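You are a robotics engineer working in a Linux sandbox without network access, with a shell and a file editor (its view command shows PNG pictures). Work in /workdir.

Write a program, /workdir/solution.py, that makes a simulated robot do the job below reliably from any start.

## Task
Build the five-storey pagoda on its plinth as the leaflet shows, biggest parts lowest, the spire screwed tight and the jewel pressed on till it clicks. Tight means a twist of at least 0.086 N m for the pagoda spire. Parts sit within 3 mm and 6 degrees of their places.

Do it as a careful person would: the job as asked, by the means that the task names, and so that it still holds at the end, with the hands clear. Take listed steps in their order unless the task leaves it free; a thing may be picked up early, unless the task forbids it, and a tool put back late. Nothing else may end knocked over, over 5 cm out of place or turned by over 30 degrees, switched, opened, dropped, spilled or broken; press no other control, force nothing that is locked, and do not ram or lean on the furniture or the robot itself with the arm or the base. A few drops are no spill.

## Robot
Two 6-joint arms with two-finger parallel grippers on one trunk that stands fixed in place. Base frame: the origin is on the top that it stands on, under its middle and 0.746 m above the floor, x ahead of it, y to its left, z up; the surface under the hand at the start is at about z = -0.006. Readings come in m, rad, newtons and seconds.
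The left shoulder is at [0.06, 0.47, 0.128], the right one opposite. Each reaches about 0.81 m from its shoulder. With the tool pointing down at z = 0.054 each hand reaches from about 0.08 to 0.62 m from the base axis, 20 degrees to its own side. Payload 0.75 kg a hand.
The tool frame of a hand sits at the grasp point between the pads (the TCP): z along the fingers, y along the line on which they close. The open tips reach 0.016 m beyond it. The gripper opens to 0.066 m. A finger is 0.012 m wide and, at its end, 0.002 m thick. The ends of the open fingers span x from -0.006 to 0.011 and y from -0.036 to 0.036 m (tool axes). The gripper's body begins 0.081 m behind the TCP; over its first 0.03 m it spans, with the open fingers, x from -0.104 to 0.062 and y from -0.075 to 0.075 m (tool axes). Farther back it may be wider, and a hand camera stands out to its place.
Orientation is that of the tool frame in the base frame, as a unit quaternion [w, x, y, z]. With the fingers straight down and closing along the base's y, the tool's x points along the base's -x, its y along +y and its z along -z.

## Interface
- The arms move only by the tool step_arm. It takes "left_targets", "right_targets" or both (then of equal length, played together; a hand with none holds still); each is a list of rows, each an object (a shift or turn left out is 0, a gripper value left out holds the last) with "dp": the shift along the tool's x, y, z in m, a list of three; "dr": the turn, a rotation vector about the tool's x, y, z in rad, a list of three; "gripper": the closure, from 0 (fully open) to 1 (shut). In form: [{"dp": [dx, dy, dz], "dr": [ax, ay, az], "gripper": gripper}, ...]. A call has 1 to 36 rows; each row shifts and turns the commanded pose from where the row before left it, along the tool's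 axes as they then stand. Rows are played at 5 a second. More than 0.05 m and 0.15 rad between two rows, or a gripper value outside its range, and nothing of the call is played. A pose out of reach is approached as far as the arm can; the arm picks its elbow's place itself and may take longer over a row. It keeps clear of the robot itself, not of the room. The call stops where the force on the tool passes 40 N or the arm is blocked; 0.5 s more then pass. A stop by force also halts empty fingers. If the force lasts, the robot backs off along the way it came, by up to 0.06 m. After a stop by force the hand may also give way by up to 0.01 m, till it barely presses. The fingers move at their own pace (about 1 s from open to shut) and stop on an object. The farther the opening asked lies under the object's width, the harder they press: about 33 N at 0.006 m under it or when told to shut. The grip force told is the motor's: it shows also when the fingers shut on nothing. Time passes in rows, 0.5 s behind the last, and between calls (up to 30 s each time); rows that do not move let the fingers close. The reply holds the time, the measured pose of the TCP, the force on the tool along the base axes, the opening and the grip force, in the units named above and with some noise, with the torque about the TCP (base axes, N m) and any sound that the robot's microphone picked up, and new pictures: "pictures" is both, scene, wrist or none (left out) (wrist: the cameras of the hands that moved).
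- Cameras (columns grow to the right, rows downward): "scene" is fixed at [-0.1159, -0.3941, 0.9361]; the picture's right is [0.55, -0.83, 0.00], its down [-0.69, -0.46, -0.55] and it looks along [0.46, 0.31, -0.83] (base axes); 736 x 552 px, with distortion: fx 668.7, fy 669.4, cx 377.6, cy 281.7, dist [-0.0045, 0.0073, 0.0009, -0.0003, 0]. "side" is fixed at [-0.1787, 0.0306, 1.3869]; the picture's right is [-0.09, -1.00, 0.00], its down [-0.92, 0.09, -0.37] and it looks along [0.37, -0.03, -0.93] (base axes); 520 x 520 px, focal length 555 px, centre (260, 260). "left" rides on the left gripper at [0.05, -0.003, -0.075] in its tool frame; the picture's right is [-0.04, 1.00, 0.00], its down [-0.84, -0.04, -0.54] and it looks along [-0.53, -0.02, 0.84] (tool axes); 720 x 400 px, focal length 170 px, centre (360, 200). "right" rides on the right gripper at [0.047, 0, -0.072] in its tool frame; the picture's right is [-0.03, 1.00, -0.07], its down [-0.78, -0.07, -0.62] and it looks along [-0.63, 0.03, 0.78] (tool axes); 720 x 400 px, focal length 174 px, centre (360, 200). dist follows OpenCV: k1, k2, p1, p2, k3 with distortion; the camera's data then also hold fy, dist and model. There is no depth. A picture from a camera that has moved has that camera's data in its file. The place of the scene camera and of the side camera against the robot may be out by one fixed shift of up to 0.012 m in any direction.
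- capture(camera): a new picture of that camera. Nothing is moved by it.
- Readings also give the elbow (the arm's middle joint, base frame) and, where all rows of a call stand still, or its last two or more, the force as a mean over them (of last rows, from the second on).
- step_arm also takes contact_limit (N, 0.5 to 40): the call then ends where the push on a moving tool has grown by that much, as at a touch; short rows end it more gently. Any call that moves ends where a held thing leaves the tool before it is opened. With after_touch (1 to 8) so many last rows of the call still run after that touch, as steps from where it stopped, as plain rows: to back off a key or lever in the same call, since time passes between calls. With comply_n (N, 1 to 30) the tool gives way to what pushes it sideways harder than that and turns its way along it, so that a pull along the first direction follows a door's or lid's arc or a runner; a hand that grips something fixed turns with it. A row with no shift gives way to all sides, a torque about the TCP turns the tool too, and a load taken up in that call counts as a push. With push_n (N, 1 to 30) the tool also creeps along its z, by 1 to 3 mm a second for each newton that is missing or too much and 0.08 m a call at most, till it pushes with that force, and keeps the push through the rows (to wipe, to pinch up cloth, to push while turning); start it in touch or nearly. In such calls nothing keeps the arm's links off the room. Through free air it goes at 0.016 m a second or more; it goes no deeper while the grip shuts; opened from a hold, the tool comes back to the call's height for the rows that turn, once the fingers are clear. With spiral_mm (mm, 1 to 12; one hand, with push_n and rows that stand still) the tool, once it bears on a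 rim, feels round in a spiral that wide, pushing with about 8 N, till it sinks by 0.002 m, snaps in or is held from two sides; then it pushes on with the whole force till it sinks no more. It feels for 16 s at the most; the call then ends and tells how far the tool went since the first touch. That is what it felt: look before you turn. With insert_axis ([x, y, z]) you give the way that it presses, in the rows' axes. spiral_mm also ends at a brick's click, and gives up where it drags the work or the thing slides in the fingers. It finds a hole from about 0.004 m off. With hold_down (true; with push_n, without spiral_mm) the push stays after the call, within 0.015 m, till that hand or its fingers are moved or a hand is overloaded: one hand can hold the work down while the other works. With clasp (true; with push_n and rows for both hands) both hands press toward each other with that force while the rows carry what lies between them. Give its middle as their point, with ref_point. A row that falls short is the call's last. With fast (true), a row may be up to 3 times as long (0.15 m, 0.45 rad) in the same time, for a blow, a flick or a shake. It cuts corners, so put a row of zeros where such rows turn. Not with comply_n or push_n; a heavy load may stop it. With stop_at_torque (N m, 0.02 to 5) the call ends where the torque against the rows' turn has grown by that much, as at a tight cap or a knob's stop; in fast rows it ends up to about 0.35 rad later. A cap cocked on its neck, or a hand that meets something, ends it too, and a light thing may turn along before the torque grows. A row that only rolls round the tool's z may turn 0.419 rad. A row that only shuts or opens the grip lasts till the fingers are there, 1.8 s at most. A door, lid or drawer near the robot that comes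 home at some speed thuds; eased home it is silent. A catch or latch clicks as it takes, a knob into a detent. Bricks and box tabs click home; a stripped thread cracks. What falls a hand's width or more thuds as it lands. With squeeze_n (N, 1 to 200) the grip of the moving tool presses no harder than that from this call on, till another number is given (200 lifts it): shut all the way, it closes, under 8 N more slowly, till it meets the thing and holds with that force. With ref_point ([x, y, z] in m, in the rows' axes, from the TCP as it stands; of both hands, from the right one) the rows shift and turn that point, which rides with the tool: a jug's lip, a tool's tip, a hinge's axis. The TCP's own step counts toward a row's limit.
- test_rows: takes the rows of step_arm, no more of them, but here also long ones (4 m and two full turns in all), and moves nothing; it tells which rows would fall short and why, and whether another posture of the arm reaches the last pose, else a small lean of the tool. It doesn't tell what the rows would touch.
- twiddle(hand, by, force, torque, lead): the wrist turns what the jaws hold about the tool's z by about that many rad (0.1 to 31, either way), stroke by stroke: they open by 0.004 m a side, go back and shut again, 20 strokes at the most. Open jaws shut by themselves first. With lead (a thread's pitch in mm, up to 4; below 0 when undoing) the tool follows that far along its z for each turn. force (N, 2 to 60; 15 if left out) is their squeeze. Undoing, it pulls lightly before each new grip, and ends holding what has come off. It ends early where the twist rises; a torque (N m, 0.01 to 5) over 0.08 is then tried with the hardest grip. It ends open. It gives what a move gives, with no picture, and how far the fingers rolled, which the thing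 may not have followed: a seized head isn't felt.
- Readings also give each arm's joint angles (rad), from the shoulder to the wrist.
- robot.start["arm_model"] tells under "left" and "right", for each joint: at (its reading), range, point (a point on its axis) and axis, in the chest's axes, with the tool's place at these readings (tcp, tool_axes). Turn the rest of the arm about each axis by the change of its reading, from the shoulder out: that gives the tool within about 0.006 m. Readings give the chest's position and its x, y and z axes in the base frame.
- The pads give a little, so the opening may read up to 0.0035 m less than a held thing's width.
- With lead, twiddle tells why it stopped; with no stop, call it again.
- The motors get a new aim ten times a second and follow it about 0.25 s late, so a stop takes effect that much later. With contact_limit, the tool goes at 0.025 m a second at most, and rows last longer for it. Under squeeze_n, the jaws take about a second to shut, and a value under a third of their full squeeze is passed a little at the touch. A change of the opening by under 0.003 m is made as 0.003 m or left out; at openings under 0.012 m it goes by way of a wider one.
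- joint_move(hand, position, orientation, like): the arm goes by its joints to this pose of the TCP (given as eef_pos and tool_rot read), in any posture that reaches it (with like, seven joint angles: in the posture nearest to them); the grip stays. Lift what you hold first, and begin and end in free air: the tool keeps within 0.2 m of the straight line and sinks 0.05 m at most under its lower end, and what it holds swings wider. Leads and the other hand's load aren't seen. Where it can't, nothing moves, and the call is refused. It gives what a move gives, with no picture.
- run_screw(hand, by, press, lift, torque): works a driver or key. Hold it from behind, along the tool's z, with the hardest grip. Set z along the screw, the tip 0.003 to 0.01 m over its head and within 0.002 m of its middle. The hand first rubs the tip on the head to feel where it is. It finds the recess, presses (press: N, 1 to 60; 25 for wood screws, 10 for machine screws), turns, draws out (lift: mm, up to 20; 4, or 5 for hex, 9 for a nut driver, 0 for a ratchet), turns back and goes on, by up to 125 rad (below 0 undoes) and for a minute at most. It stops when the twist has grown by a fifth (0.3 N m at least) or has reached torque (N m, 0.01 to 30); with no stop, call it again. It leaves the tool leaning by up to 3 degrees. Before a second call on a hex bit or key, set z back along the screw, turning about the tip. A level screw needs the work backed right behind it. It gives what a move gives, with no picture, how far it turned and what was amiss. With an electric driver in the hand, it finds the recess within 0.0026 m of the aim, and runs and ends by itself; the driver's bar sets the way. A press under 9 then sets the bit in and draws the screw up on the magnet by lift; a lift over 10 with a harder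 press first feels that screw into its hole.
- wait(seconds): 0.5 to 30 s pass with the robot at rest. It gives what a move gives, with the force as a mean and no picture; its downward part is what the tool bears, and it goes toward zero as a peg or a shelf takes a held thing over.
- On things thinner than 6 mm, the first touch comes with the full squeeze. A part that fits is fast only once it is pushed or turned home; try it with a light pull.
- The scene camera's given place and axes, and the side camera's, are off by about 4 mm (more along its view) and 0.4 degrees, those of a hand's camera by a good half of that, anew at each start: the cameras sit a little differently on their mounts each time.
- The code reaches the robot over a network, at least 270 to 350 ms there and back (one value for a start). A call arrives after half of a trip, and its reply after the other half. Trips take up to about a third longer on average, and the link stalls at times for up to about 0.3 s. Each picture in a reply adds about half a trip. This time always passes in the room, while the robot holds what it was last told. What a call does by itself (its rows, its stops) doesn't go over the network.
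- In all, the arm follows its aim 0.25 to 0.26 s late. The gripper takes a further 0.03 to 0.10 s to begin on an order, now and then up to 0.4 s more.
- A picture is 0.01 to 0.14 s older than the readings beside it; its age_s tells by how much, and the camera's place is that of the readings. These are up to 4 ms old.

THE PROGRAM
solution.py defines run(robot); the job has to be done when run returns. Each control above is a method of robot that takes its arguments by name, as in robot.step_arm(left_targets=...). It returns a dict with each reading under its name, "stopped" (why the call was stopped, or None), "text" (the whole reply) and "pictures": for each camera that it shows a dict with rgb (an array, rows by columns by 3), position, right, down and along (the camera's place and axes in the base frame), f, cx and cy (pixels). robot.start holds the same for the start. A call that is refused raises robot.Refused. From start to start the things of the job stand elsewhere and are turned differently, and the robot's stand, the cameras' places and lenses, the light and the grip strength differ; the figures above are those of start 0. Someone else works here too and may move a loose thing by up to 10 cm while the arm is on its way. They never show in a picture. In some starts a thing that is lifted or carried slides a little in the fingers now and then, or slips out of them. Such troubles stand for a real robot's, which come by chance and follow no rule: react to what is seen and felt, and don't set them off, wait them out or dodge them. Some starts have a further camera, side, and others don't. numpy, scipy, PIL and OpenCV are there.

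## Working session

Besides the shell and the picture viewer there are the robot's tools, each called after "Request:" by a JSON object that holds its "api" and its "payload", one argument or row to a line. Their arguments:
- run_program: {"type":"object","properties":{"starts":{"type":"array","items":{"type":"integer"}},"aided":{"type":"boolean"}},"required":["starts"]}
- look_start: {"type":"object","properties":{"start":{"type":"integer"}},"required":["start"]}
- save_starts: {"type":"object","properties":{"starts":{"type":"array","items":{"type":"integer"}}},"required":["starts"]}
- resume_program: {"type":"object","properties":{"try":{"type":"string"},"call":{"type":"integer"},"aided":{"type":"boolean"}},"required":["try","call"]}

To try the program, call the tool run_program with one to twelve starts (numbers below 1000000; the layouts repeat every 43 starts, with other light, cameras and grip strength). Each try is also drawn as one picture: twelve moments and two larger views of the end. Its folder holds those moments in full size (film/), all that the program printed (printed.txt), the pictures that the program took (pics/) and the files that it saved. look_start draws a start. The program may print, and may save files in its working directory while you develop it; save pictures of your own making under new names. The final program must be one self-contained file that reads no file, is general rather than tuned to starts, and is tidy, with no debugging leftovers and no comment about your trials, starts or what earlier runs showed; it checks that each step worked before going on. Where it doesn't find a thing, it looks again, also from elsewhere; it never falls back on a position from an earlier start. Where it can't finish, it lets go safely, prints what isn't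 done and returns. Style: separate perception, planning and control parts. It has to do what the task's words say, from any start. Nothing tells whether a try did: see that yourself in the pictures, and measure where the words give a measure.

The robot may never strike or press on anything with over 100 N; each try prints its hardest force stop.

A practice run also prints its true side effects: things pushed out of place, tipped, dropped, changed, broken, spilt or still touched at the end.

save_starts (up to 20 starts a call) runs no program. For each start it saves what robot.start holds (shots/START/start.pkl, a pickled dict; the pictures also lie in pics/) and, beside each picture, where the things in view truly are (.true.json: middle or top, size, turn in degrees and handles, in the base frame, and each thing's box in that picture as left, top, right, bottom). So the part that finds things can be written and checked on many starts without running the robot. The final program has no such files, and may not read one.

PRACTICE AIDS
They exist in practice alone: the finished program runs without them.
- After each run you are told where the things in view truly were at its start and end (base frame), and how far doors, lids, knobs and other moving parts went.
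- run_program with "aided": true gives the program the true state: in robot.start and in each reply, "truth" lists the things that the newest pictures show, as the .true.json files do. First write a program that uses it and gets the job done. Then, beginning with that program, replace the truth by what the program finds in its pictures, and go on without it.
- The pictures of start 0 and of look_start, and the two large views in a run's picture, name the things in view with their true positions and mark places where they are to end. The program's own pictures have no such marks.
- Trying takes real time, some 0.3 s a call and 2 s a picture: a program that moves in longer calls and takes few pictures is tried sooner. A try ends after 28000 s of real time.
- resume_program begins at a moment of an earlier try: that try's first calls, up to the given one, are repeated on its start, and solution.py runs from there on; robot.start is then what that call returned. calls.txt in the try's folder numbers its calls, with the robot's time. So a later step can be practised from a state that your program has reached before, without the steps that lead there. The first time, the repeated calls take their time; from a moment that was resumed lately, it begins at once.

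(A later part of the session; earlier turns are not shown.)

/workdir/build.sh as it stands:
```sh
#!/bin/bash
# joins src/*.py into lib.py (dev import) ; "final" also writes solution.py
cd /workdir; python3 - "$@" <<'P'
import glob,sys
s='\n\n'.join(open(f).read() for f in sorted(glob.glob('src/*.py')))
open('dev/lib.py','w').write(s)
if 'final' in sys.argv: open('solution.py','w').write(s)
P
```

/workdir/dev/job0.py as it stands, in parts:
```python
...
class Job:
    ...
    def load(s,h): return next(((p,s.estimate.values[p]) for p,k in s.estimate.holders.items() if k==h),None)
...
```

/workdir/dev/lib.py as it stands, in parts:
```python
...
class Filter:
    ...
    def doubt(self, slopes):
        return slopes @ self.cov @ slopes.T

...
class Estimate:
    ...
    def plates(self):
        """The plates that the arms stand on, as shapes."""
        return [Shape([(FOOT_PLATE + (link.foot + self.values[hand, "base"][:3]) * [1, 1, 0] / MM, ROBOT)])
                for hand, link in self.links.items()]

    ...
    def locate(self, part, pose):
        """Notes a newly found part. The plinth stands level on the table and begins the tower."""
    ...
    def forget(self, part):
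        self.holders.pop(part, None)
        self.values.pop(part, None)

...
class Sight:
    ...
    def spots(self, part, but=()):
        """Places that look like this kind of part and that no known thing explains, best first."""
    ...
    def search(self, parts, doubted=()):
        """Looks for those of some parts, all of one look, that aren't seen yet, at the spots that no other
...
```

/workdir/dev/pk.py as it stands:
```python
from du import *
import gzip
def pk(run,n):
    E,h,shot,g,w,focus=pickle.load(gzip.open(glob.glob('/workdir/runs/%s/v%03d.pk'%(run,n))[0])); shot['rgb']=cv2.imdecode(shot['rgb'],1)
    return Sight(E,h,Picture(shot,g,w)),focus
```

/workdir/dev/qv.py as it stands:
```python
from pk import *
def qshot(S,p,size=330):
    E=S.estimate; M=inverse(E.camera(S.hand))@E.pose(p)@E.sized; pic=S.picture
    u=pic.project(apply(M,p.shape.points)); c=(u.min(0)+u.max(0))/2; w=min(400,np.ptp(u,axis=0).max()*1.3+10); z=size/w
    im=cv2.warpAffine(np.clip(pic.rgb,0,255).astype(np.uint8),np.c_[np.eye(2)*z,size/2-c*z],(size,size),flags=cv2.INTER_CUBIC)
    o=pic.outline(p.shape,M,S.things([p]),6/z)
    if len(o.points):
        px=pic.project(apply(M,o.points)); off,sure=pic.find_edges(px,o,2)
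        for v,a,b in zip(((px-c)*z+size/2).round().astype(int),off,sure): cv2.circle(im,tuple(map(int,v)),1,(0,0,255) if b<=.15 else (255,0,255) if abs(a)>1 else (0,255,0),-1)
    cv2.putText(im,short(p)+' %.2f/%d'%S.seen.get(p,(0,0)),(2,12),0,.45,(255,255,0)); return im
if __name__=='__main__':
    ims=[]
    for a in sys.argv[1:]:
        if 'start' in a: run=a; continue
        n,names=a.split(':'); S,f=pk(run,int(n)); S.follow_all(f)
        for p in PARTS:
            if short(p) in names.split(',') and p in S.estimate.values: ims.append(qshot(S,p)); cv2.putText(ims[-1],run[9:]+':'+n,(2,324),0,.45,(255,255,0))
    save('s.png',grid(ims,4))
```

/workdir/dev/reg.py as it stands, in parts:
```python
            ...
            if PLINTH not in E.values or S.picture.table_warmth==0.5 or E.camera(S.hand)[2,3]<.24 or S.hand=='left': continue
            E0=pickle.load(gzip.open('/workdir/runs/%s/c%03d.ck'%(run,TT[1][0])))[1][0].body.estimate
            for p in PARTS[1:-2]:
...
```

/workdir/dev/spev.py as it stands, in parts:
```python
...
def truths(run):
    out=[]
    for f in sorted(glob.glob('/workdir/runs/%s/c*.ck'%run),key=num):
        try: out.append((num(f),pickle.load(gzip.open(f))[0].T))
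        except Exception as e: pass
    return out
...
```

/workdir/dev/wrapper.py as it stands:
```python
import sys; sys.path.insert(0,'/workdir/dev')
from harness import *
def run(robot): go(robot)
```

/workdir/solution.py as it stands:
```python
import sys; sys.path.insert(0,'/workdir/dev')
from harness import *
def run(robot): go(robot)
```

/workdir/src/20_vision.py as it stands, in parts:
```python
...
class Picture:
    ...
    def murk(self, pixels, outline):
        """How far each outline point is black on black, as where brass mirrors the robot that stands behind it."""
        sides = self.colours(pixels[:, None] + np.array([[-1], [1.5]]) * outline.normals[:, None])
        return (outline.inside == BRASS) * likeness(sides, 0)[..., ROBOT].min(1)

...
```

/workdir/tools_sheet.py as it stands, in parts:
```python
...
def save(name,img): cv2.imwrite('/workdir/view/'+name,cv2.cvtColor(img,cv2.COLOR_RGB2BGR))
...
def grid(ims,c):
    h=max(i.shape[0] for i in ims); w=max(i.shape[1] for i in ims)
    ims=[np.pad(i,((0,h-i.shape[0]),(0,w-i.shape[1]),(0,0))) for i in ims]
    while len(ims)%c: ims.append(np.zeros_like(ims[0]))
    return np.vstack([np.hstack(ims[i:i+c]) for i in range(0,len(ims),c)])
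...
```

```bash
sleep 45; cat /tmp/old.txt; cd /workdir/dev; cat > fp.py <<'E'
from spev import *
from qv import qshot
ims=[]
for a in sys.argv[1:]:
    if 'start' in a: run=a; TT=truths(run); E0=pickle.load(gzip.open('/workdir/runs/%s/c%03d.ck'%(run,TT[1][0])))[1][0].body.estimate; continue
    n,k=a.split(':'); S,f=pk(run,int(n)); E=S.estimate
    for p in PARTS[1:-2]:
        if p not in E.values and p in E0.values: E.locate(p,E0.values[p])
    for p in PARTS[-2:]: E.forget(p)
    S.search([SPIRE])
    if SPIRE not in E.values and SPIRE in E0.values: E.locate(SPIRE,E0.values[SPIRE])
    S.search([JEWEL]); p=JEWEL if k=='je' else SPIRE
    if p in S.seen: ims.append(qshot(S,p)); cv2.putText(ims[-1],run[9:]+':'+n,(2,324),0,.45,(255,255,0))
save('s.png',grid(ims,4))
E
python3 fp.py 046_start349 33:je 046_start399 29:je 038_start48 29:sp 038_start63 31:sp 35:je 038_start64 29:sp 038_start74 34:je 113:je
```

```text
046_start349 33 je [ 420. -281.   13.] [0.79 0.  ]
046_start399 29 je [ 248. -166.    6.] [0.78 0.02]
038_start63 31 sp [ 276. -345.   26.] [0.75 0.04]
038_start63 35 je [ 315. -371.   10.] [0.71 0.1 ]
038_start64 29 sp [  57. -313.   25.] [0.74 0.04]
038_start74 97 je [ 305. -295.   13.] [0.82 0.03]
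[(('jewel', False), 4), (('jewel', True), 40), (('spire', False), 2), (('spire', True), 42)]
```

View /workdir/view/s.png

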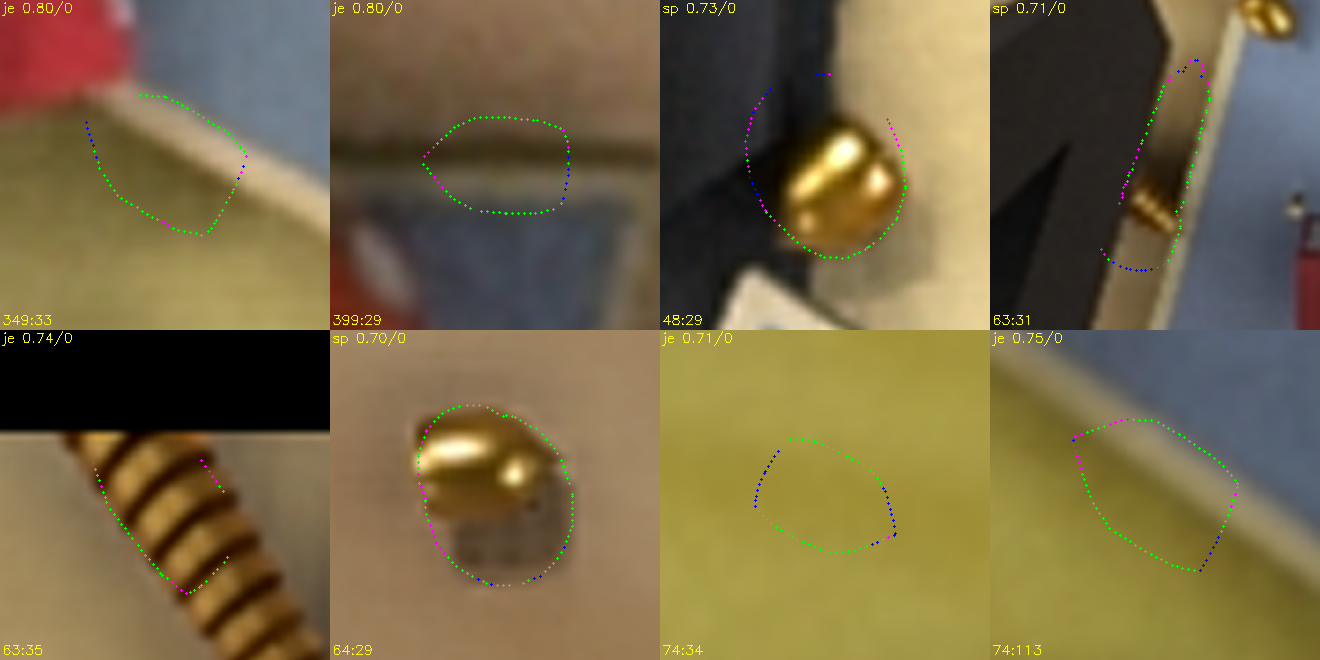

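```bash
cd /workdir
rm -f view/sp_*.gz; ./build.sh; cp dev/wrapper.py solution.py; df -h . | tail -1
```

```text
/dev/vda        252G   15G   67G  18% /
```

Request:
{"api": "run_program", "payload": {
  "starts": [349,305,306,360,322,327,330,377,338,340,358,397],
  "aided": true
}}

```text
start 349: the program ran to its end; ended at 1527 s after 679 calls; force stops 0; side effects: none; picture: runs/047_start349/film.png
truly, at the start (base frame, m): pagoda plinth middle [0.281, -0.029, 0.013], turned -118.0 degrees; biggest pagoda storey middle [0.166, -0.261, 0.034], turned 46.0 degrees; biggest pagoda roof middle [0.481, 0.274, 0.016], turned -156.0 degrees; big pagoda storey middle [0.395, -0.319, 0.03], turned -153.0 degrees; big pagoda roof middle [0.278, 0.167, 0.016], turned -14.0 degrees; medium pagoda storey middle [0.149, -0.177, 0.023], turned 81.0 degrees; medium pagoda roof middle [0.401, 0.111, 0.016], turned -106.0 degrees; small pagoda storey middle [0.22, -0.342, 0.03], turned 89.0 degrees; small pagoda roof middle [0.245, 0.322, 0.014], turned -88.0 degrees; smallest pagoda storey middle [0.299, -0.309, 0.032], turned -94.0 degrees; smallest pagoda roof middle [0.251, -0.197, 0.016], turned -101.0 degrees; pagoda spire middle [0.426, -0.411, 0.007], turned 169.0 degrees; spire jewel middle [0.107, -0.36, 0.005], turned -126.0 degrees; storey board middle [0.284, -0.274, 0.006], turned -107.0 degrees; roof board middle [0.368, 0.217, 0.002], turned -109.0 degrees; pagoda leaflet middle [0.595, -0.106, 0.131], turned -103.0 degrees
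truly, at the end (base frame, m): pagoda plinth middle [0.281, -0.029, 0.013], turned -118.0 degrees; biggest pagoda storey middle [0.281, -0.029, 0.048], turned 61.0 degrees; biggest pagoda roof middle [0.281, -0.029, 0.058], turned -120.0 degrees; big pagoda storey middle [0.281, -0.029, 0.092], turned 151.0 degrees; big pagoda roof middle [0.281, -0.03, 0.098], turned -29.0 degrees; medium pagoda storey middle [0.281, -0.03, 0.132], turned 61.0 degrees; medium pagoda roof middle [0.281, -0.03, 0.139], turned -120.0 degrees; small pagoda storey middle [0.281, -0.03, 0.173], turned 151.0 degrees; small pagoda roof middle [0.281, -0.03, 0.179], turned 60.0 degrees; smallest pagoda storey middle [0.281, -0.03, 0.215], turned -29.0 degrees; smallest pagoda roof middle [0.28, -0.03, 0.219], turned -30.0 degrees; pagoda spire middle [0.281, -0.03, 0.264], turned -9.0 degrees; spire jewel middle [0.281, -0.03, 0.302], turned 57.0 degrees; storey board middle [0.284, -0.274, 0.006], turned -107.0 degrees; roof board middle [0.368, 0.217, 0.002], turned -109.0 degrees
556 Trying to put the jewel on: the jewel slipped out of the fingers.
679 The pagoda is built.
679 calls 33 min cpu 49 s 253 MB

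start 305: the program ran to its end; ended at 2178 s after 1012 calls; force stops 0; side effects: none; picture: runs/047_start305/film.png
truly, at the start (base frame, m): pagoda plinth middle [0.315, -0.093, 0.012], turned -99.0 degrees; biggest pagoda storey middle [0.184, -0.357, 0.031], turned -11.0 degrees; biggest pagoda roof middle [0.37, 0.269, 0.014], turned 152.0 degrees; big pagoda storey middle [0.451, -0.362, 0.029], turned 85.0 degrees; big pagoda roof middle [0.418, 0.092, 0.014], turned 94.0 degrees; medium pagoda storey middle [0.375, -0.337, 0.029], turned -66.0 degrees; medium pagoda roof middle [0.287, 0.09, 0.014], turned 90.0 degrees; small pagoda storey middle [0.297, -0.214, 0.029], turned -30.0 degrees; small pagoda roof middle [0.148, 0.237, 0.006], turned -163.0 degrees; smallest pagoda storey middle [0.205, -0.266, 0.03], turned -165.0 degrees; smallest pagoda roof middle [0.397, -0.239, 0.014], turned -93.0 degrees; pagoda spire middle [0.36, -0.453, 0.013], turned -11.0 degrees; spire jewel middle [0.202, -0.449, 0.011], turned 151.0 degrees; storey board middle [0.329, -0.326, 0.005], turned -94.0 degrees; roof board middle [0.35, 0.17, 0.001], turned -88.0 degrees
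truly, at the end (base frame, m): pagoda plinth middle [0.315, -0.093, 0.012], turned -99.0 degrees; biggest pagoda storey middle [0.315, -0.093, 0.046], turned -10.0 degrees; biggest pagoda roof middle [0.315, -0.093, 0.056], turned 171.0 degrees; big pagoda storey middle [0.315, -0.093, 0.09], turned 170.0 degrees; big pagoda roof middle [0.315, -0.094, 0.096], turned 81.0 degrees; medium pagoda storey middle [0.315, -0.094, 0.13], turned -9.0 degrees; medium pagoda roof middle [0.315, -0.094, 0.136], turned 80.0 degrees; small pagoda storey middle [0.314, -0.094, 0.17], turned 171.0 degrees; small pagoda roof middle [0.314, -0.094, 0.176], turned 81.0 degrees; smallest pagoda storey middle [0.314, -0.094, 0.212], turned -99.0 degrees; smallest pagoda roof middle [0.314, -0.094, 0.216], turned -99.0 degrees; pagoda spire middle [0.314, -0.094, 0.261], turned -71.0 degrees; spire jewel middle [0.314, -0.094, 0.298], turned -55.0 degrees; storey board middle [0.329, -0.326, 0.005], turned -94.0 degrees; roof board middle [0.35, 0.17, 0.001], turned -88.0 degrees
228 ying to put the small storey on: the small storey is not where it was.
323 Trying to put the small roof on: the small roof didn't go on.
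430 ut the smallest roof on: the smallest roof slipped out of the fingers.
1012 Not done: press the jewel till it clicks; inspect the pagoda.
1012 calls 51 min cpu 59 s 253 MB

start 306: the program ran to its end; ended at 1485 s after 664 calls; force stops 0; side effects: none; picture: runs/047_start306/film.png
truly, at the start (base frame, m): pagoda plinth middle [0.281, -0.029, 0.013], turned -118.0 degrees; biggest pagoda storey middle [0.166, -0.261, 0.034], turned 46.0 degrees; biggest pagoda roof middle [0.481, 0.274, 0.016], turned -156.0 degrees; big pagoda storey middle [0.395, -0.319, 0.03], turned -153.0 degrees; big pagoda roof middle [0.278, 0.167, 0.016], turned -14.0 degrees; medium pagoda storey middle [0.149, -0.177, 0.023], turned 81.0 degrees; medium pagoda roof middle [0.401, 0.111, 0.016], turned -106.0 degrees; small pagoda storey middle [0.22, -0.342, 0.03], turned 89.0 degrees; small pagoda roof middle [0.245, 0.322, 0.014], turned -88.0 degrees; smallest pagoda storey middle [0.299, -0.309, 0.032], turned -94.0 degrees; smallest pagoda roof middle [0.251, -0.197, 0.016], turned -101.0 degrees; pagoda spire middle [0.426, -0.411, 0.007], turned 169.0 degrees; spire jewel middle [0.107, -0.36, 0.005], turned -126.0 degrees; storey board middle [0.284, -0.274, 0.006], turned -107.0 degrees; roof board middle [0.368, 0.217, 0.002], turned -109.0 degrees; pagoda leaflet middle [0.595, -0.106, 0.131], turned -103.0 degrees
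truly, at the end (base frame, m): pagoda plinth middle [0.281, -0.029, 0.013], turned -118.0 degrees; biggest pagoda storey middle [0.281, -0.029, 0.048], turned 61.0 degrees; biggest pagoda roof middle [0.281, -0.029, 0.058], turned -120.0 degrees; big pagoda storey middle [0.281, -0.029, 0.092], turned -30.0 degrees; big pagoda roof middle [0.281, -0.029, 0.098], turned -29.0 degrees; medium pagoda storey middle [0.281, -0.029, 0.132], turned 61.0 degrees; medium pagoda roof middle [0.28, -0.029, 0.139], turned -119.0 degrees; small pagoda storey middle [0.28, -0.03, 0.173], turned 151.0 degrees; small pagoda roof middle [0.28, -0.03, 0.179], turned 61.0 degrees; smallest pagoda storey middle [0.28, -0.03, 0.215], turned -30.0 degrees; smallest pagoda roof middle [0.28, -0.029, 0.219], turned -30.0 degrees; pagoda spire middle [0.28, -0.03, 0.264], turned -10.0 degrees; spire jewel middle [0.28, -0.03, 0.302], turned 32.0 degrees; storey board middle [0.284, -0.274, 0.006], turned -107.0 degrees; roof board middle [0.368, 0.217, 0.002], turned -109.0 degrees
528 Trying to put the jewel on: the fingers didn't get down to the jewel.
664 The pagoda is built.
664 calls 32 min cpu 50 s 251 MB

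start 360: the program ran to its end; ended at 1337 s after 561 calls; force stops 0; side effects: none; picture: runs/047_start360/film.png
truly, at the start (base frame, m): pagoda plinth middle [0.283, -0.034, 0.012], turned 93.0 degrees; biggest pagoda storey middle [0.236, -0.305, 0.033], turned -125.0 degrees; biggest pagoda roof middle [0.423, 0.311, 0.014], turned 75.0 degrees; big pagoda storey middle [0.312, -0.376, 0.029], turned 175.0 degrees; big pagoda roof middle [0.415, 0.165, 0.014], turned 85.0 degrees; medium pagoda storey middle [0.231, -0.214, 0.029], turned -91.0 degrees; medium pagoda roof middle [0.272, 0.197, 0.014], turned -93.0 degrees; small pagoda storey middle [0.287, -0.188, 0.029], turned 23.0 degrees; small pagoda roof middle [0.185, 0.294, 0.011], turned 56.0 degrees; smallest pagoda storey middle [0.298, -0.253, 0.031], turned -153.0 degrees; smallest pagoda roof middle [0.403, -0.194, 0.014], turned -169.0 degrees; pagoda spire middle [0.385, -0.392, 0.013], turned 93.0 degrees; spire jewel middle [0.166, -0.362, 0.003], turned 136.0 degrees; storey board middle [0.325, -0.278, 0.005], turned -94.0 degrees; roof board middle [0.358, 0.254, 0.0], turned -97.0 degrees
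truly, at the end (base frame, m): pagoda plinth middle [0.283, -0.034, 0.012], turned 93.0 degrees; biggest pagoda storey middle [0.283, -0.034, 0.047], turned -89.0 degrees; biggest pagoda roof middle [0.283, -0.034, 0.057], turned 1.0 degrees; big pagoda storey middle [0.283, -0.034, 0.092], turned -89.0 degrees; big pagoda roof middle [0.283, -0.034, 0.098], turned 2.0 degrees; medium pagoda storey middle [0.283, -0.034, 0.132], turned 2.0 degrees; medium pagoda roof middle [0.283, -0.034, 0.139], turned -179.0 degrees; small pagoda storey middle [0.283, -0.033, 0.173], turned 1.0 degrees; small pagoda roof middle [0.283, -0.034, 0.179], turned -90.0 degrees; smallest pagoda storey middle [0.284, -0.034, 0.215], turned -88.0 degrees; smallest pagoda roof middle [0.284, -0.033, 0.22], turned -89.0 degrees; pagoda spire middle [0.284, -0.034, 0.266], turned 80.0 degrees; spire jewel middle [0.283, -0.034, 0.304], turned 47.0 degrees; storey board middle [0.325, -0.278, 0.005], turned -94.0 degrees; roof board middle [0.358, 0.254, 0.001], turned -97.0 degrees
274 the small storey on: the small storey wasn't seen to sit on the tower.
561 The pagoda is built.
561 calls 32 min cpu 40 s 250 MB

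start 322: the program ran to its end; ended at 1417 s after 577 calls; force stops 0; side effects: none; picture: runs/047_start322/film.png
truly, at the start (base frame, m): pagoda plinth middle [0.266, 0.024, 0.009], turned -93.0 degrees; biggest pagoda storey middle [0.196, -0.251, 0.03], turned 123.0 degrees; biggest pagoda roof middle [0.485, 0.352, 0.012], turned 12.0 degrees; big pagoda storey middle [0.419, -0.28, 0.022], turned 65.0 degrees; big pagoda roof middle [0.473, 0.192, 0.012], turned 135.0 degrees; medium pagoda storey middle [0.21, -0.132, 0.026], turned 77.0 degrees; medium pagoda roof middle [0.311, 0.181, 0.012], turned 177.0 degrees; small pagoda storey middle [0.284, -0.167, 0.026], turned 157.0 degrees; small pagoda roof middle [0.343, 0.368, 0.012], turned 46.0 degrees; smallest pagoda storey middle [0.265, -0.281, 0.027], turned 79.0 degrees; smallest pagoda roof middle [0.369, -0.138, 0.012], turned -101.0 degrees; pagoda spire middle [0.308, -0.333, 0.01], turned 107.0 degrees; spire jewel middle [0.06, -0.314, 0.001], turned 107.0 degrees; pagoda leaflet middle [0.59, -0.045, 0.128], turned -106.0 degrees; roof board middle [0.399, 0.263, -0.001], turned -104.0 degrees; storey board middle [0.28, -0.212, 0.002], turned -104.0 degrees
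truly, at the end (base frame, m): pagoda plinth middle [0.266, 0.024, 0.009], turned -93.0 degrees; biggest pagoda storey middle [0.266, 0.024, 0.042], turned 86.0 degrees; biggest pagoda roof middle [0.265, 0.024, 0.052], turned -94.0 degrees; big pagoda storey middle [0.265, 0.025, 0.085], turned 86.0 degrees; big pagoda roof middle [0.265, 0.025, 0.091], turned 88.0 degrees; medium pagoda storey middle [0.265, 0.025, 0.123], turned 87.0 degrees; medium pagoda roof middle [0.266, 0.025, 0.129], turned 86.0 degrees; small pagoda storey middle [0.265, 0.025, 0.162], turned 177.0 degrees; small pagoda roof middle [0.265, 0.025, 0.168], turned -4.0 degrees; smallest pagoda storey middle [0.265, 0.025, 0.202], turned 87.0 degrees; smallest pagoda roof middle [0.265, 0.025, 0.207], turned -94.0 degrees; pagoda spire middle [0.265, 0.025, 0.25], turned 158.0 degrees; spire jewel middle [0.265, 0.025, 0.286], turned -85.0 degrees; roof board middle [0.399, 0.263, -0.001], turned -104.0 degrees; storey board middle [0.28, -0.212, 0.002], turned -104.0 degrees
40  to put the biggest storey on: the biggest storey is not where it was.
577 The pagoda is built.
577 calls 36 min cpu 45 s 251 MB

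start 327: the program ran to its end; ended at 1620 s after 681 calls; force stops 0; side effects: none; picture: runs/047_start327/film.png
truly, at the start (base frame, m): pagoda plinth middle [0.362, 0.039, 0.012], turned -107.0 degrees; biggest pagoda storey middle [0.259, -0.268, 0.033], turned 81.0 degrees; biggest pagoda roof middle [0.462, 0.346, 0.015], turned 70.0 degrees; big pagoda storey middle [0.436, -0.238, 0.029], turned -135.0 degrees; big pagoda roof middle [0.448, 0.204, 0.015], turned 79.0 degrees; medium pagoda storey middle [0.293, -0.095, 0.029], turned -92.0 degrees; medium pagoda roof middle [0.301, 0.232, 0.015], turned -89.0 degrees; small pagoda storey middle [0.235, -0.165, 0.029], turned 87.0 degrees; small pagoda roof middle [0.282, 0.389, 0.015], turned -139.0 degrees; smallest pagoda storey middle [0.323, -0.211, 0.03], turned 6.0 degrees; smallest pagoda roof middle [0.383, -0.114, 0.014], turned 88.0 degrees; pagoda spire middle [0.382, -0.39, 0.006], turned -23.0 degrees; spire jewel middle [0.132, -0.337, 0.004], turned 3.0 degrees; storey board middle [0.323, -0.205, 0.005], turned -93.0 degrees; roof board middle [0.381, 0.296, 0.001], turned -99.0 degrees; pagoda leaflet middle [0.624, -0.031, 0.13], turned -99.0 degrees
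truly, at the end (base frame, m): pagoda plinth middle [0.362, 0.039, 0.012], turned -107.0 degrees; biggest pagoda storey middle [0.362, 0.039, 0.046], turned -17.0 degrees; biggest pagoda roof middle [0.362, 0.04, 0.056], turned 73.0 degrees; big pagoda storey middle [0.362, 0.039, 0.089], turned -107.0 degrees; big pagoda roof middle [0.362, 0.04, 0.095], turned 73.0 degrees; medium pagoda storey middle [0.362, 0.039, 0.129], turned -105.0 degrees; medium pagoda roof middle [0.362, 0.039, 0.135], turned -14.0 degrees; small pagoda storey middle [0.362, 0.039, 0.168], turned 165.0 degrees; small pagoda roof middle [0.362, 0.04, 0.174], turned 165.0 degrees; smallest pagoda storey middle [0.362, 0.04, 0.209], turned -15.0 degrees; smallest pagoda roof middle [0.362, 0.039, 0.214], turned 74.0 degrees; pagoda spire middle [0.362, 0.04, 0.258], turned 176.0 degrees; spire jewel middle [0.362, 0.04, 0.295], turned -137.0 degrees; roof board middle [0.381, 0.296, 0.001], turned -99.0 degrees; storey board middle [0.323, -0.205, 0.005], turned -93.0 degrees
39  to put the biggest storey on: the biggest storey is not where it was.
56  to put the biggest storey on: the biggest storey is not where it was.
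681 The pagoda is built.
681 calls 39 min cpu 46 s 252 MB

start 330: the program ran to its end; ended at 1593 s after 679 calls; force stops 0; side effects: none; picture: runs/047_start330/film.png
truly, at the start (base frame, m): pagoda plinth middle [0.339, -0.002, 0.015], turned -163.0 degrees; biggest pagoda storey middle [0.315, -0.346, 0.036], turned -130.0 degrees; biggest pagoda roof middle [0.258, 0.181, 0.018], turned 82.0 degrees; big pagoda storey middle [0.154, -0.204, 0.032], turned 86.0 degrees; big pagoda roof middle [0.395, 0.31, 0.018], turned -64.0 degrees; medium pagoda storey middle [0.203, -0.144, 0.032], turned 140.0 degrees; medium pagoda roof middle [0.386, 0.15, 0.018], turned 175.0 degrees; small pagoda storey middle [0.288, -0.144, 0.032], turned 146.0 degrees; small pagoda roof middle [0.173, 0.345, 0.014], turned -112.0 degrees; smallest pagoda storey middle [0.256, -0.229, 0.034], turned -162.0 degrees; smallest pagoda roof middle [0.377, -0.168, 0.017], turned 79.0 degrees; pagoda spire middle [0.188, -0.339, 0.016], turned 145.0 degrees; spire jewel middle [0.125, -0.36, 0.006], turned -133.0 degrees; pagoda leaflet middle [0.575, -0.031, 0.132], turned -99.0 degrees; roof board middle [0.337, 0.246, 0.004], turned -98.0 degrees; storey board middle [0.259, -0.243, 0.007], turned -105.0 degrees
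truly, at the end (base frame, m): pagoda plinth middle [0.339, -0.002, 0.015], turned -163.0 degrees; biggest pagoda storey middle [0.339, -0.002, 0.05], turned -74.0 degrees; biggest pagoda roof middle [0.34, -0.002, 0.06], turned -165.0 degrees; big pagoda storey middle [0.34, -0.002, 0.094], turned -75.0 degrees; big pagoda roof middle [0.34, -0.002, 0.101], turned -74.0 degrees; medium pagoda storey middle [0.34, -0.002, 0.135], turned -164.0 degrees; medium pagoda roof middle [0.34, -0.002, 0.141], turned -166.0 degrees; small pagoda storey middle [0.339, -0.002, 0.176], turned 105.0 degrees; small pagoda roof middle [0.339, -0.002, 0.182], turned 105.0 degrees; smallest pagoda storey middle [0.34, -0.002, 0.218], turned 105.0 degrees; smallest pagoda roof middle [0.34, -0.002, 0.223], turned 14.0 degrees; pagoda spire middle [0.34, -0.002, 0.269], turned -160.0 degrees; spire jewel middle [0.34, -0.002, 0.307], turned -153.0 degrees; roof board middle [0.337, 0.246, 0.004], turned -98.0 degrees; storey board middle [0.259, -0.243, 0.007], turned -105.0 degrees
679 The pagoda is built.
679 calls 38 min cpu 44 s 241 MB

start 377: the program ran to its end; ended at 1653 s after 692 calls; force stops 0; side effects: none; picture: runs/047_start377/film.png
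truly, at the start (base frame, m): pagoda plinth middle [0.376, -0.05, 0.013], turned -101.0 degrees; biggest pagoda storey middle [0.199, -0.24, 0.034], turned 11.0 degrees; biggest pagoda roof middle [0.318, 0.158, 0.016], turned 83.0 degrees; big pagoda storey middle [0.416, -0.311, 0.03], turned 15.0 degrees; big pagoda roof middle [0.464, 0.307, 0.016], turned 168.0 degrees; medium pagoda storey middle [0.249, -0.155, 0.03], turned 38.0 degrees; medium pagoda roof middle [0.293, 0.332, 0.016], turned -108.0 degrees; small pagoda storey middle [0.315, -0.17, 0.03], turned 14.0 degrees; small pagoda roof middle [0.442, 0.123, 0.016], turned 166.0 degrees; smallest pagoda storey middle [0.283, -0.286, 0.031], turned 13.0 degrees; smallest pagoda roof middle [0.396, -0.201, 0.016], turned -81.0 degrees; pagoda spire middle [0.467, -0.393, 0.007], turned -176.0 degrees; spire jewel middle [0.182, -0.404, 0.006], turned 174.0 degrees; roof board middle [0.392, 0.233, 0.003], turned -102.0 degrees; pagoda leaflet middle [0.617, -0.05, 0.132], turned -98.0 degrees; storey board middle [0.323, -0.256, 0.007], turned -100.0 degrees
truly, at the end (base frame, m): pagoda plinth middle [0.376, -0.05, 0.013], turned -101.0 degrees; biggest pagoda storey middle [0.376, -0.05, 0.047], turned -12.0 degrees; biggest pagoda roof middle [0.376, -0.05, 0.056], turned -102.0 degrees; big pagoda storey middle [0.376, -0.05, 0.089], turned 78.0 degrees; big pagoda roof middle [0.376, -0.05, 0.095], turned 169.0 degrees; medium pagoda storey middle [0.376, -0.05, 0.128], turned 79.0 degrees; medium pagoda roof middle [0.376, -0.05, 0.134], turned -103.0 degrees; small pagoda storey middle [0.376, -0.05, 0.166], turned -11.0 degrees; small pagoda roof middle [0.376, -0.05, 0.172], turned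 168.0 degrees; smallest pagoda storey middle [0.375, -0.05, 0.207], turned 79.0 degrees; smallest pagoda roof middle [0.376, -0.05, 0.211], turned -12.0 degrees; pagoda spire middle [0.375, -0.05, 0.254], turned 166.0 degrees; spire jewel middle [0.375, -0.05, 0.29], turned -79.0 degrees; storey board middle [0.323, -0.256, 0.007], turned -100.0 degrees; roof board middle [0.392, 0.233, 0.003], turned -102.0 degrees
80 ying to put the biggest roof on: the biggest roof is not where it was.
587 Trying to put the jewel on: the jewel is not where it was.
692 The pagoda is built.
692 calls 42 min cpu 48 s 254 MB

start 338: the program ran to its end; ended at 1502 s after 647 calls; force stops 0; side effects: none; picture: runs/047_start338/film.png
truly, at the start (base frame, m): pagoda plinth middle [0.303, 0.002, 0.005], turned -14.0 degrees; biggest pagoda storey middle [0.077, -0.191, 0.023], turned -145.0 degrees; biggest pagoda roof middle [0.433, 0.28, 0.007], turned 172.0 degrees; big pagoda storey middle [0.094, -0.332, 0.021], turned 151.0 degrees; big pagoda roof middle [0.366, 0.142, 0.007], turned 172.0 degrees; medium pagoda storey middle [0.302, -0.304, 0.021], turned 133.0 degrees; medium pagoda roof middle [0.298, 0.344, 0.007], turned 163.0 degrees; small pagoda storey middle [0.16, -0.227, 0.021], turned -167.0 degrees; small pagoda roof middle [0.257, 0.187, 0.007], turned 171.0 degrees; smallest pagoda storey middle [0.234, -0.241, 0.023], turned 28.0 degrees; smallest pagoda roof middle [0.307, -0.194, 0.007], turned -127.0 degrees; pagoda spire middle [0.256, -0.372, 0.006], turned 107.0 degrees; spire jewel middle [0.015, -0.327, -0.003], turned -15.0 degrees; storey board middle [0.208, -0.249, -0.002], turned -101.0 degrees; pagoda leaflet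 middle [0.527, -0.061, 0.123], turned -107.0 degrees; roof board middle [0.344, 0.245, -0.006], turned -107.0 degrees
truly, at the end (base frame, m): pagoda plinth middle [0.303, 0.002, 0.005], turned -14.0 degrees; biggest pagoda storey middle [0.303, 0.002, 0.038], turned 165.0 degrees; biggest pagoda roof middle [0.303, 0.002, 0.048], turned 76.0 degrees; big pagoda storey middle [0.303, 0.002, 0.081], turned 166.0 degrees; big pagoda roof middle [0.303, 0.002, 0.087], turned 76.0 degrees; medium pagoda storey middle [0.303, 0.002, 0.12], turned 166.0 degrees; medium pagoda roof middle [0.303, 0.002, 0.126], turned 165.0 degrees; small pagoda storey middle [0.303, 0.002, 0.16], turned -105.0 degrees; small pagoda roof middle [0.302, 0.002, 0.166], turned 75.0 degrees; smallest pagoda storey middle [0.302, 0.003, 0.2], turned -15.0 degrees; smallest pagoda roof middle [0.302, 0.003, 0.205], turned 164.0 degrees; pagoda spire middle [0.302, 0.003, 0.249], turned 78.0 degrees; spire jewel middle [0.302, 0.003, 0.285], turned -91.0 degrees; roof board middle [0.344, 0.245, -0.006], turned -107.0 degrees; storey board middle [0.208, -0.249, -0.002], turned -101.0 degrees
647 The pagoda is built.
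647 calls 37 min cpu 45 s 253 MB

start 340: the program ran to its end; ended at 1593 s after 675 calls; force stops 0; side effects: none; picture: runs/047_start340/film.png
truly, at the start (base frame, m): pagoda plinth middle [0.244, 0.046, 0.008], turned -174.0 degrees; biggest pagoda storey middle [0.129, -0.214, 0.025], turned 165.0 degrees; biggest pagoda roof middle [0.266, 0.2, 0.01], turned 83.0 degrees; big pagoda storey middle [0.381, -0.298, 0.025], turned 169.0 degrees; big pagoda roof middle [0.41, 0.192, 0.01], turned -173.0 degrees; medium pagoda storey middle [0.18, -0.142, 0.025], turned 109.0 degrees; medium pagoda roof middle [0.407, 0.326, 0.01], turned -175.0 degrees; small pagoda storey middle [0.274, -0.1, 0.025], turned -47.0 degrees; small pagoda roof middle [0.267, 0.358, 0.01], turned 82.0 degrees; smallest pagoda storey middle [0.272, -0.266, 0.026], turned 111.0 degrees; smallest pagoda roof middle [0.36, -0.136, 0.01], turned -94.0 degrees; pagoda spire middle [0.266, -0.342, 0.006], turned -151.0 degrees; spire jewel middle [0.071, -0.323, 0.0], turned -37.0 degrees; storey board middle [0.286, -0.193, 0.001], turned -101.0 degrees; pagoda leaflet middle [0.576, -0.03, 0.126], turned -100.0 degrees; roof board middle [0.355, 0.274, -0.003], turned -101.0 degrees
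truly, at the end (base frame, m): pagoda plinth middle [0.244, 0.046, 0.008], turned -174.0 degrees; biggest pagoda storey middle [0.244, 0.046, 0.041], turned -175.0 degrees; biggest pagoda roof middle [0.244, 0.046, 0.051], turned 4.0 degrees; big pagoda storey middle [0.244, 0.046, 0.084], turned 4.0 degrees; big pagoda roof middle [0.244, 0.046, 0.09], turned 94.0 degrees; medium pagoda storey middle [0.244, 0.046, 0.123], turned -176.0 degrees; medium pagoda roof middle [0.244, 0.046, 0.129], turned 92.0 degrees; small pagoda storey middle [0.244, 0.046, 0.162], turned 4.0 degrees; small pagoda roof middle [0.244, 0.046, 0.168], turned 5.0 degrees; smallest pagoda storey middle [0.244, 0.045, 0.202], turned -176.0 degrees; smallest pagoda roof middle [0.244, 0.046, 0.206], turned -85.0 degrees; pagoda spire middle [0.244, 0.045, 0.25], turned -118.0 degrees; spire jewel middle [0.244, 0.045, 0.286], turned -129.0 degrees; roof board middle [0.355, 0.274, -0.003], turned -101.0 degrees; storey board middle [0.286, -0.193, 0.001], turned -101.0 degrees
364 ut the smallest roof on: the smallest roof slipped out of the fingers.
675 The pagoda is built.
675 calls 39 min cpu 48 s 265 MB

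start 358: the program ran to its end; ended at 1386 s after 573 calls; force stops 0; side effects: none; picture: runs/047_start358/film.png
truly, at the start (base frame, m): pagoda plinth middle [0.287, 0.112, 0.014], turned -74.0 degrees; biggest pagoda storey middle [0.181, -0.176, 0.031], turned 12.0 degrees; biggest pagoda roof middle [0.409, 0.409, 0.017], turned 3.0 degrees; big pagoda storey middle [0.263, -0.293, 0.031], turned 64.0 degrees; big pagoda roof middle [0.273, 0.292, 0.017], turned -10.0 degrees; medium pagoda storey middle [0.245, -0.089, 0.031], turned 0.0 degrees; medium pagoda roof middle [0.277, 0.418, 0.017], turned 174.0 degrees; small pagoda storey middle [0.325, -0.089, 0.031], turned 127.0 degrees; small pagoda roof middle [0.392, 0.281, 0.017], turned 175.0 degrees; smallest pagoda storey middle [0.259, -0.183, 0.032], turned 79.0 degrees; smallest pagoda roof middle [0.41, -0.094, 0.016], turned 82.0 degrees; pagoda spire middle [0.412, -0.284, 0.015], turned 105.0 degrees; spire jewel middle [0.152, -0.271, 0.006], turned -52.0 degrees; storey board middle [0.334, -0.162, 0.007], turned -90.0 degrees; pagoda leaflet middle [0.584, 0.062, 0.132], turned -93.0 degrees; roof board middle [0.34, 0.358, 0.004], turned -95.0 degrees
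truly, at the end (base frame, m): pagoda plinth middle [0.287, 0.112, 0.014], turned -74.0 degrees; biggest pagoda storey middle [0.287, 0.112, 0.047], turned 105.0 degrees; biggest pagoda roof middle [0.287, 0.112, 0.057], turned -75.0 degrees; big pagoda storey middle [0.287, 0.112, 0.09], turned -165.0 degrees; big pagoda roof middle [0.287, 0.113, 0.096], turned -74.0 degrees; medium pagoda storey middle [0.287, 0.113, 0.129], turned 16.0 degrees; medium pagoda roof middle [0.287, 0.113, 0.135], turned 104.0 degrees; small pagoda storey middle [0.287, 0.113, 0.168], turned 106.0 degrees; small pagoda roof middle [0.287, 0.113, 0.175], turned 106.0 degrees; smallest pagoda storey middle [0.287, 0.113, 0.209], turned -164.0 degrees; smallest pagoda roof middle [0.287, 0.113, 0.214], turned -165.0 degrees; pagoda spire middle [0.287, 0.113, 0.257], turned 142.0 degrees; spire jewel middle [0.287, 0.113, 0.294], turned -144.0 degrees; roof board middle [0.34, 0.358, 0.004], turned -95.0 degrees; storey board middle [0.334, -0.162, 0.007], turned -90.0 degrees
573 The pagoda is built.
573 calls 34 min cpu 39 s 251 MB

start 397: the program ran to its end; ended at 1760 s after 708 calls; force stops 0; side effects: none; picture: runs/047_start397/film.png
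truly, at the start (base frame, m): pagoda plinth middle [0.22, 0.025, 0.011], turned 104.0 degrees; biggest pagoda storey middle [0.246, -0.22, 0.033], turned -69.0 degrees; biggest pagoda roof middle [0.363, 0.383, 0.013], turned 115.0 degrees; big pagoda storey middle [0.391, -0.336, 0.029], turned -173.0 degrees; big pagoda roof middle [0.263, 0.198, 0.013], turned -8.0 degrees; medium pagoda storey middle [0.259, -0.107, 0.029], turned -141.0 degrees; medium pagoda roof middle [0.2, 0.342, 0.013], turned -7.0 degrees; small pagoda storey middle [0.326, -0.095, 0.029], turned 138.0 degrees; small pagoda roof middle [0.434, -0.119, 0.013], turned 24.0 degrees; smallest pagoda storey middle [0.312, -0.289, 0.03], turned -109.0 degrees; smallest pagoda roof middle [0.401, 0.202, 0.013], turned -75.0 degrees; pagoda spire middle [0.456, -0.31, 0.012], turned 51.0 degrees; spire jewel middle [0.209, -0.365, 0.002], turned -84.0 degrees; storey board middle [0.352, -0.203, 0.003], turned -86.0 degrees; pagoda leaflet middle [0.596, 0.077, 0.128], turned -83.0 degrees; roof board middle [0.314, 0.285, -0.001], turned -86.0 degrees
truly, at the end (base frame, m): pagoda plinth middle [0.22, 0.025, 0.011], turned 104.0 degrees; biggest pagoda storey middle [0.22, 0.025, 0.047], turned 13.0 degrees; biggest pagoda roof middle [0.221, 0.024, 0.057], turned -77.0 degrees; big pagoda storey middle [0.22, 0.024, 0.092], turned -76.0 degrees; big pagoda roof middle [0.22, 0.025, 0.099], turned -74.0 degrees; medium pagoda storey middle [0.22, 0.024, 0.134], turned -74.0 degrees; medium pagoda roof middle [0.22, 0.024, 0.141], turned -73.0 degrees; small pagoda storey middle [0.22, 0.024, 0.176], turned 106.0 degrees; small pagoda roof middle [0.22, 0.024, 0.182], turned 107.0 degrees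; smallest pagoda storey middle [0.22, 0.024, 0.219], turned -75.0 degrees; smallest pagoda roof middle [0.22, 0.024, 0.224], turned -77.0 degrees; pagoda spire middle [0.22, 0.024, 0.271], turned 68.0 degrees; spire jewel middle [0.22, 0.024, 0.31], turned -43.0 degrees; roof board middle [0.314, 0.285, -0.001], turned -86.0 degrees; storey board middle [0.352, -0.203, 0.003], turned -86.0 degrees
104 ying to put the biggest roof on: the biggest roof is not where it was.
326 to put the medium roof on: the medium roof slipped out of the fingers.
708 The pagoda is built.
708 calls 39 min cpu 64 s 275 MB
```

```bash
cd /workdir; sed -n '/STEP screw/,$p' runs/047_start305/say.txt | grep -v "search | not$\|settle" | cut -c1-150 | head -130
```

```text
504 STEP screw the spire tight 0 t 1149.3
504 strokes ('right', array([ 30.  , 121.14,  56.14,  -8.86]))
507 look r ro4:8/4 ro3:10/1 ro2:10/0 ro1:10/0 ro0:10/0 sp:8/1 | sp[-2.6 -2.5 -1.2] 0/0
512 stroke [-130.] 0.06 False
513 look r ro4:9/4 ro3:10/0 sp:8/0 |
513 watch [-0. -1. -1. -2. -3.] [0, 0, 0, 0, 0, 0, -1, -1, -3, -2] (-99.0, 35.0, [0.228, 0.298]) h 2.7
517 stroke [-130.] 0.06 False
521 stroke [-130.] 0.06 False
525 stroke [-130.] 0.06 False
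529 stroke [-130.] 0.06 False
530 look r ro4:8/2 ro3:9/0 sp:8/1 |
530 watch [-2. -3. -5. -7. -9.] [-1, -1, -3, -4, -4, -5, -6, -7, -9, -9] (-99.0, -121.0, [0.227, 0.297]) h 1.9
534 stroke [-130.] 0.06 False
538 stroke [-130.] 0.06 False
542 stroke [-130.] 0.06 False
546 stroke [-130.] 0.06 False
547 look r ro4:8/0 ro3:9/0 sp:9/2 |
547 watch [-2. -4. -6. -8. -9.] [-2, -1, -3, -5, -5, -6, -7, -8, -10, -10] (-99.0, 83.0, [0.226, 0.296]) h 0.9
551 stroke [-130.] 0.06 False
555 stroke [-130.] 0.06 True
556 look r ro4:8/0 ro3:10/0 ro2:10/0 ro1:10/0 sp:7/3 |
556 watch [-2. -5. -6. -7. -9.] [-2, -1, -3, -5, -5, -6, -7, -8, -10, -10] (-99.0, -52.0, [0.226, 0.296]) h 0.1
561 stroke [-34.] 0.11 True
562 look r ro4:9/0 ro3:10/0 sp:9/0 |
562 watch [-2. -5. -6. -8. -9.] [-2, -1, -3, -5, -5, -6, -7, -8, -10, -10] (-99.0, -58.0, [0.226, 0.296]) h 0.2
567 stroke [-34.] 0.11 True
568 look r ro4:8/8 ro3:9/3 ro2:9/5 ro1:10/0 sp:8/0 |
568 watch [-2. -4. -5. -5. -4.] [-2, -2, -3, -5, -5, -6, -5, -5, -4, -4] (-99.0, -76.0, [0.226, 0.296]) h 0.1
570 STEP square the storeys up 0 t 1399.8
570 strokes ('right', array([ 30. , 121.1,  56.1,  -8.9]))
573 look r ro4:8/2 ro3:10/0 ro2:9/0 ro1:10/0 ro0:9/0 sp:8/0 | sp[-3.1 -1.6 -0.8] 0/0
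581 stroke [11.18 -9.5   3.  ] 0.06 False
584 look r ro4:8/2 ro3:9/0 ro2:10/1 ro1:10/0 ro0:10/0 sp:8/0 |
584 watch [-1. -1. -2. -1. -1.] [-2, -1, -2, -2, -2, -3, -1, -2, -2, -2] (-99.0, -73.0, [0.226, 0.296]) h 0.2
584 STEP put the jewel on 0 t 1425.6
587 look r ro0:7/0 pl:8/1 |  UNSEEN
587 search je[-6.8  0.4 -1.7] 89/90 | not
589 look r je:9/0 | je[-6.8  0.2 -0.7] 89/90
589 search je[-6.8  0.2 -0.7] 89/90 | not
591 permits True
592 permits False
593 permits True
594 permits False
595 permits True
596 permits True
597 permits True
598 permits True
599 permits False
600 permits True
601 permits False
602 permits False
603 permits True
604 permits True
605 permits True
606 permits False
607 permits True
608 permits False
609 permits True
610 permits True
611 permits True
612 permits True
613 permits True
614 permits True
615 permits True
616 permits True
617 permits True
617 pick (np.float64(5.1), 'right', -120, 25, array([ 0.25, -0.32,  0.01]))
620 look r je:9/1 | je[-6.9  0.2  1.7] 89/90
622 look r je:9/1 | je[-6.9  0.4  1.6] 88/90
625 lower [ -0.4   0.8  -0.7  -0.5 -11.7  -3.5] b -1.0
628 look r je:9/0 | je[-5.8  0.2  1.2] 90/90
628 held [ -1.2   0.1   0.8  -3.9 -12.    0.6] gap -1.1
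634 lower [-0.2 -0.4 -0.7 -5.1 -4.8  0.4] b 13.7
636 STEP put the jewel on 1 t 1492.0
639 look r ro4:8/0 sp:8/0 | sp[-3.4 -1.4 -0.8] 0/0
641 look r ro4:9/0 sp:8/0 | sp[-3.3 -1.4 -0.8] 0/0
643 look r ro0:9/1 pl:9/1 |  UNSEEN
643 search je[-4.8  0.  -1.1] 87/90 | not
645 look r pl:9/3 je:8/0 | je[-4.8  0.3 -1.6] 91/90
645 search je[-4.8  0.3 -1.6] 91/90 | not
647 permits True
648 permits True
649 permits True
649 pick (np.float64(2.9), 'right', 60, 25, False)
652 look r pl:9/3 je:9/1 | je[-5.5 -0.4  1. ] 94/90
654 look r je:9/0 | je[-5.5 -0.1  1. ] 95/90
658 lower [ 0.2 -0.5  0.3 14.8 -6.4  2.5] b -0.3
661 look r pl:10/1 je:10/2 | je[-5.8  0.2  0.7] 91/90
661 held [ 0.2  0.1  0.3 -2.9  8.9 -1.7] gap -1.1
664 look r ro4:8/2 sp:8/0 je:9/0 | je[-2.9 -4.3 -0.6] 1/2 sp[-3.3 -1.2 -1.1] 0/0
667 look r sp:7/0 je:8/0 | je[-2.1 -4.1 -0.7] 0/2
670 lower [ 0.1 -1.6 -7.7 -3.7 -9.8 -1.6] b 4.8
675 look r sp:7/0 je:8/0 | je[-2.6 -3.9 -0.2] 0/2
677 lower [ 0.5 -0.8 -7.8 -9.5  6.8 -0.4] b 1.9
680 look r sp:7/0 je:8/0 | je[-2.7 -3.6 -1.1] 0/2
686 lower [ 1.3 -1.3 -8.1 -7.5  0.  -1.7] b 2.3
692 look r sp:7/0 je:9/0 | je[-2.5 -4.3 -0.3] 0/2
699 lower [  1.1  -1.   -7.7 -13.1   9.   -2.1] b 3.4
704 look r sp:8/0 je:9/0 | je[-2.5 -3.5 -0.2] 0/2
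709 lower [  0.1  -1.5  -8.1 -11.9  -1.1   0.9] b 3.7
714 look r sp:8/0 je:8/0 | je[-2.9 -3.9 -0.7] 0/2
719 lower [  0.1  -0.7  -7.8 -10.    2.6   4. ] b 2.8
723 look r sp:8/2 je:9/0 | je[-2.3 -3.8 -0.6] 0/2
727 lower [ 0.4 -1.3 -7.8 -8.   3.8 -0.7] b 4.1
735 look r sp:7/0 je:8/1 | je[-2.8 -4.4 -0.6] 1/2
744 lower [-0.5 -0.4 -2.6 -2.3  6.   3.2] b -1.2
746 lower [  0.5  -0.6  -2.3 -13.5   2.8   1.1] b 2.4
749 look r ro4:7/0 sp:7/1 je:8/0 | je[-2.2 -3.7 -1. ] 1/0
749 STEP press the jewel till it clicks 0 t 1683.7
753 look r ro4:8/1 ro0:9/0 sp:8/0 je:10/0 | sp[-4.  -1.6 -1.6] 0/0
761 lower [-0.7  0.2 -1.2  9.   9.9 -0.8] b 2.1
762 press [-0.4  1.1 -1.3  9.3  5.9 -0.7] 5.5 
763 press [ 0.   1.1 -1.  -0.7 -1.5  3. ] 7.9 
764 press [ 0.2  1.2 -0.6 -2.7 -6.   2.2] 9.7 
765 press [ 0.2  1.3 -0.4  1.4 -5.6  0.8] 11.5 
766 press [-0.   1.2 -0.3  0.1 -3.6  1.7] 12.9 
767 press [ 0.1  0.8 -0.4 -2.1  0.5  1.4] 16.9 
768 press [-0.   0.4  0.4  0.3  1.   1.3] 17.7 
769 press [-0.2  0.5  0.6  6.2  3.4 -1.7] 21.8 
770 press [-0.5  0.6  0.7  4.7  3.  -0.4] 22.7 
771 press [-0.5  0.6  0.9  2.4  2.3  0.8] 24.3 
772 press [-0.1 -0.   0.9  0.2  0.5 -2.4] 28.7 
773 press [ 0.1  0.1  1.  -2.8 -0.2 -0.4] 31.5 
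774 press [ 0.2  0.5  1.2  4.9  1.2 -1.9] 32.5 
775 press [0.  0.9 1.3 3.8 0.8 1. ] 36.7 
777 STEP press the jewel till it clicks 1 t 1730.8
781 look r sp:9/3 je:9/2 | je[-3.3 -1.  -0.4] 0/0
785 look r ro4:9/3 ro0:9/0 sp:8/0 je:10/1 | sp[-3.3 -1.1 -1.6] 0/0
792 lower [-0.4 -0.6 -0.7  0.1  9.2  2.1] b 2.1
793 press [-0.6 -0.9 -0.5  1.6 11.3 -0.6] 7.9 
```

```bash
cd /workdir && grep -n "heard\|stopped" runs/047_start305/trace.txt | cut -c1-330
```

```text
686:430 [0.3+8.9] 973.1 step r 36 {} [0.3328, -0.1979, 0.2964] [0.0, 1.2, 0.7] [0.0, 0.02, -0.02] 0.0 25.0 {'stopped': 'stopped in row 25 (right hand): the held thing left the tool; the commanded pose is now the measured one', 'heard': 'thud', 'stopped in row 25 (right hand)': 'the held thing left the tool; the commanded pose is
887:554 [0.0+14.5] 1366.5 step r 30 {'stop_at_torque': 0.06} [0.3124, -0.09, 0.271] [-1.5, -1.4, -3.3] [0.16, -0.11, -0.04] 0.0167 32.7 {'stopped': 'stopped in row 5 (right hand): the torque grew by the amount asked; the commanded pose is now the measured one', 'stopped in row 5 (right hand)': 'the torque grew by the amount aske
897:560 [0.0+12.4] 1378.2 step r 13 {'stop_at_torque': 0.11} [0.31, -0.09, 0.2709] [-1.0, -0.5, -0.8] [0.06, -0.1, 0.01] 0.0167 32.9 {'stopped': 'stopped in row 5 (right hand): the torque grew by the amount asked; the commanded pose is now the measured one', 'stopped in row 5 (right hand)': 'the torque grew by the amount asked; 
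1243:776 [0.0+5.3] 1728.3 step r 9 {} [0.3065, -0.0897, 0.3269] [0.0, 0.7, -1.6] [0.05, -0.02, 0.11] 0.0 25.9 {'heard': 'snap'}
```

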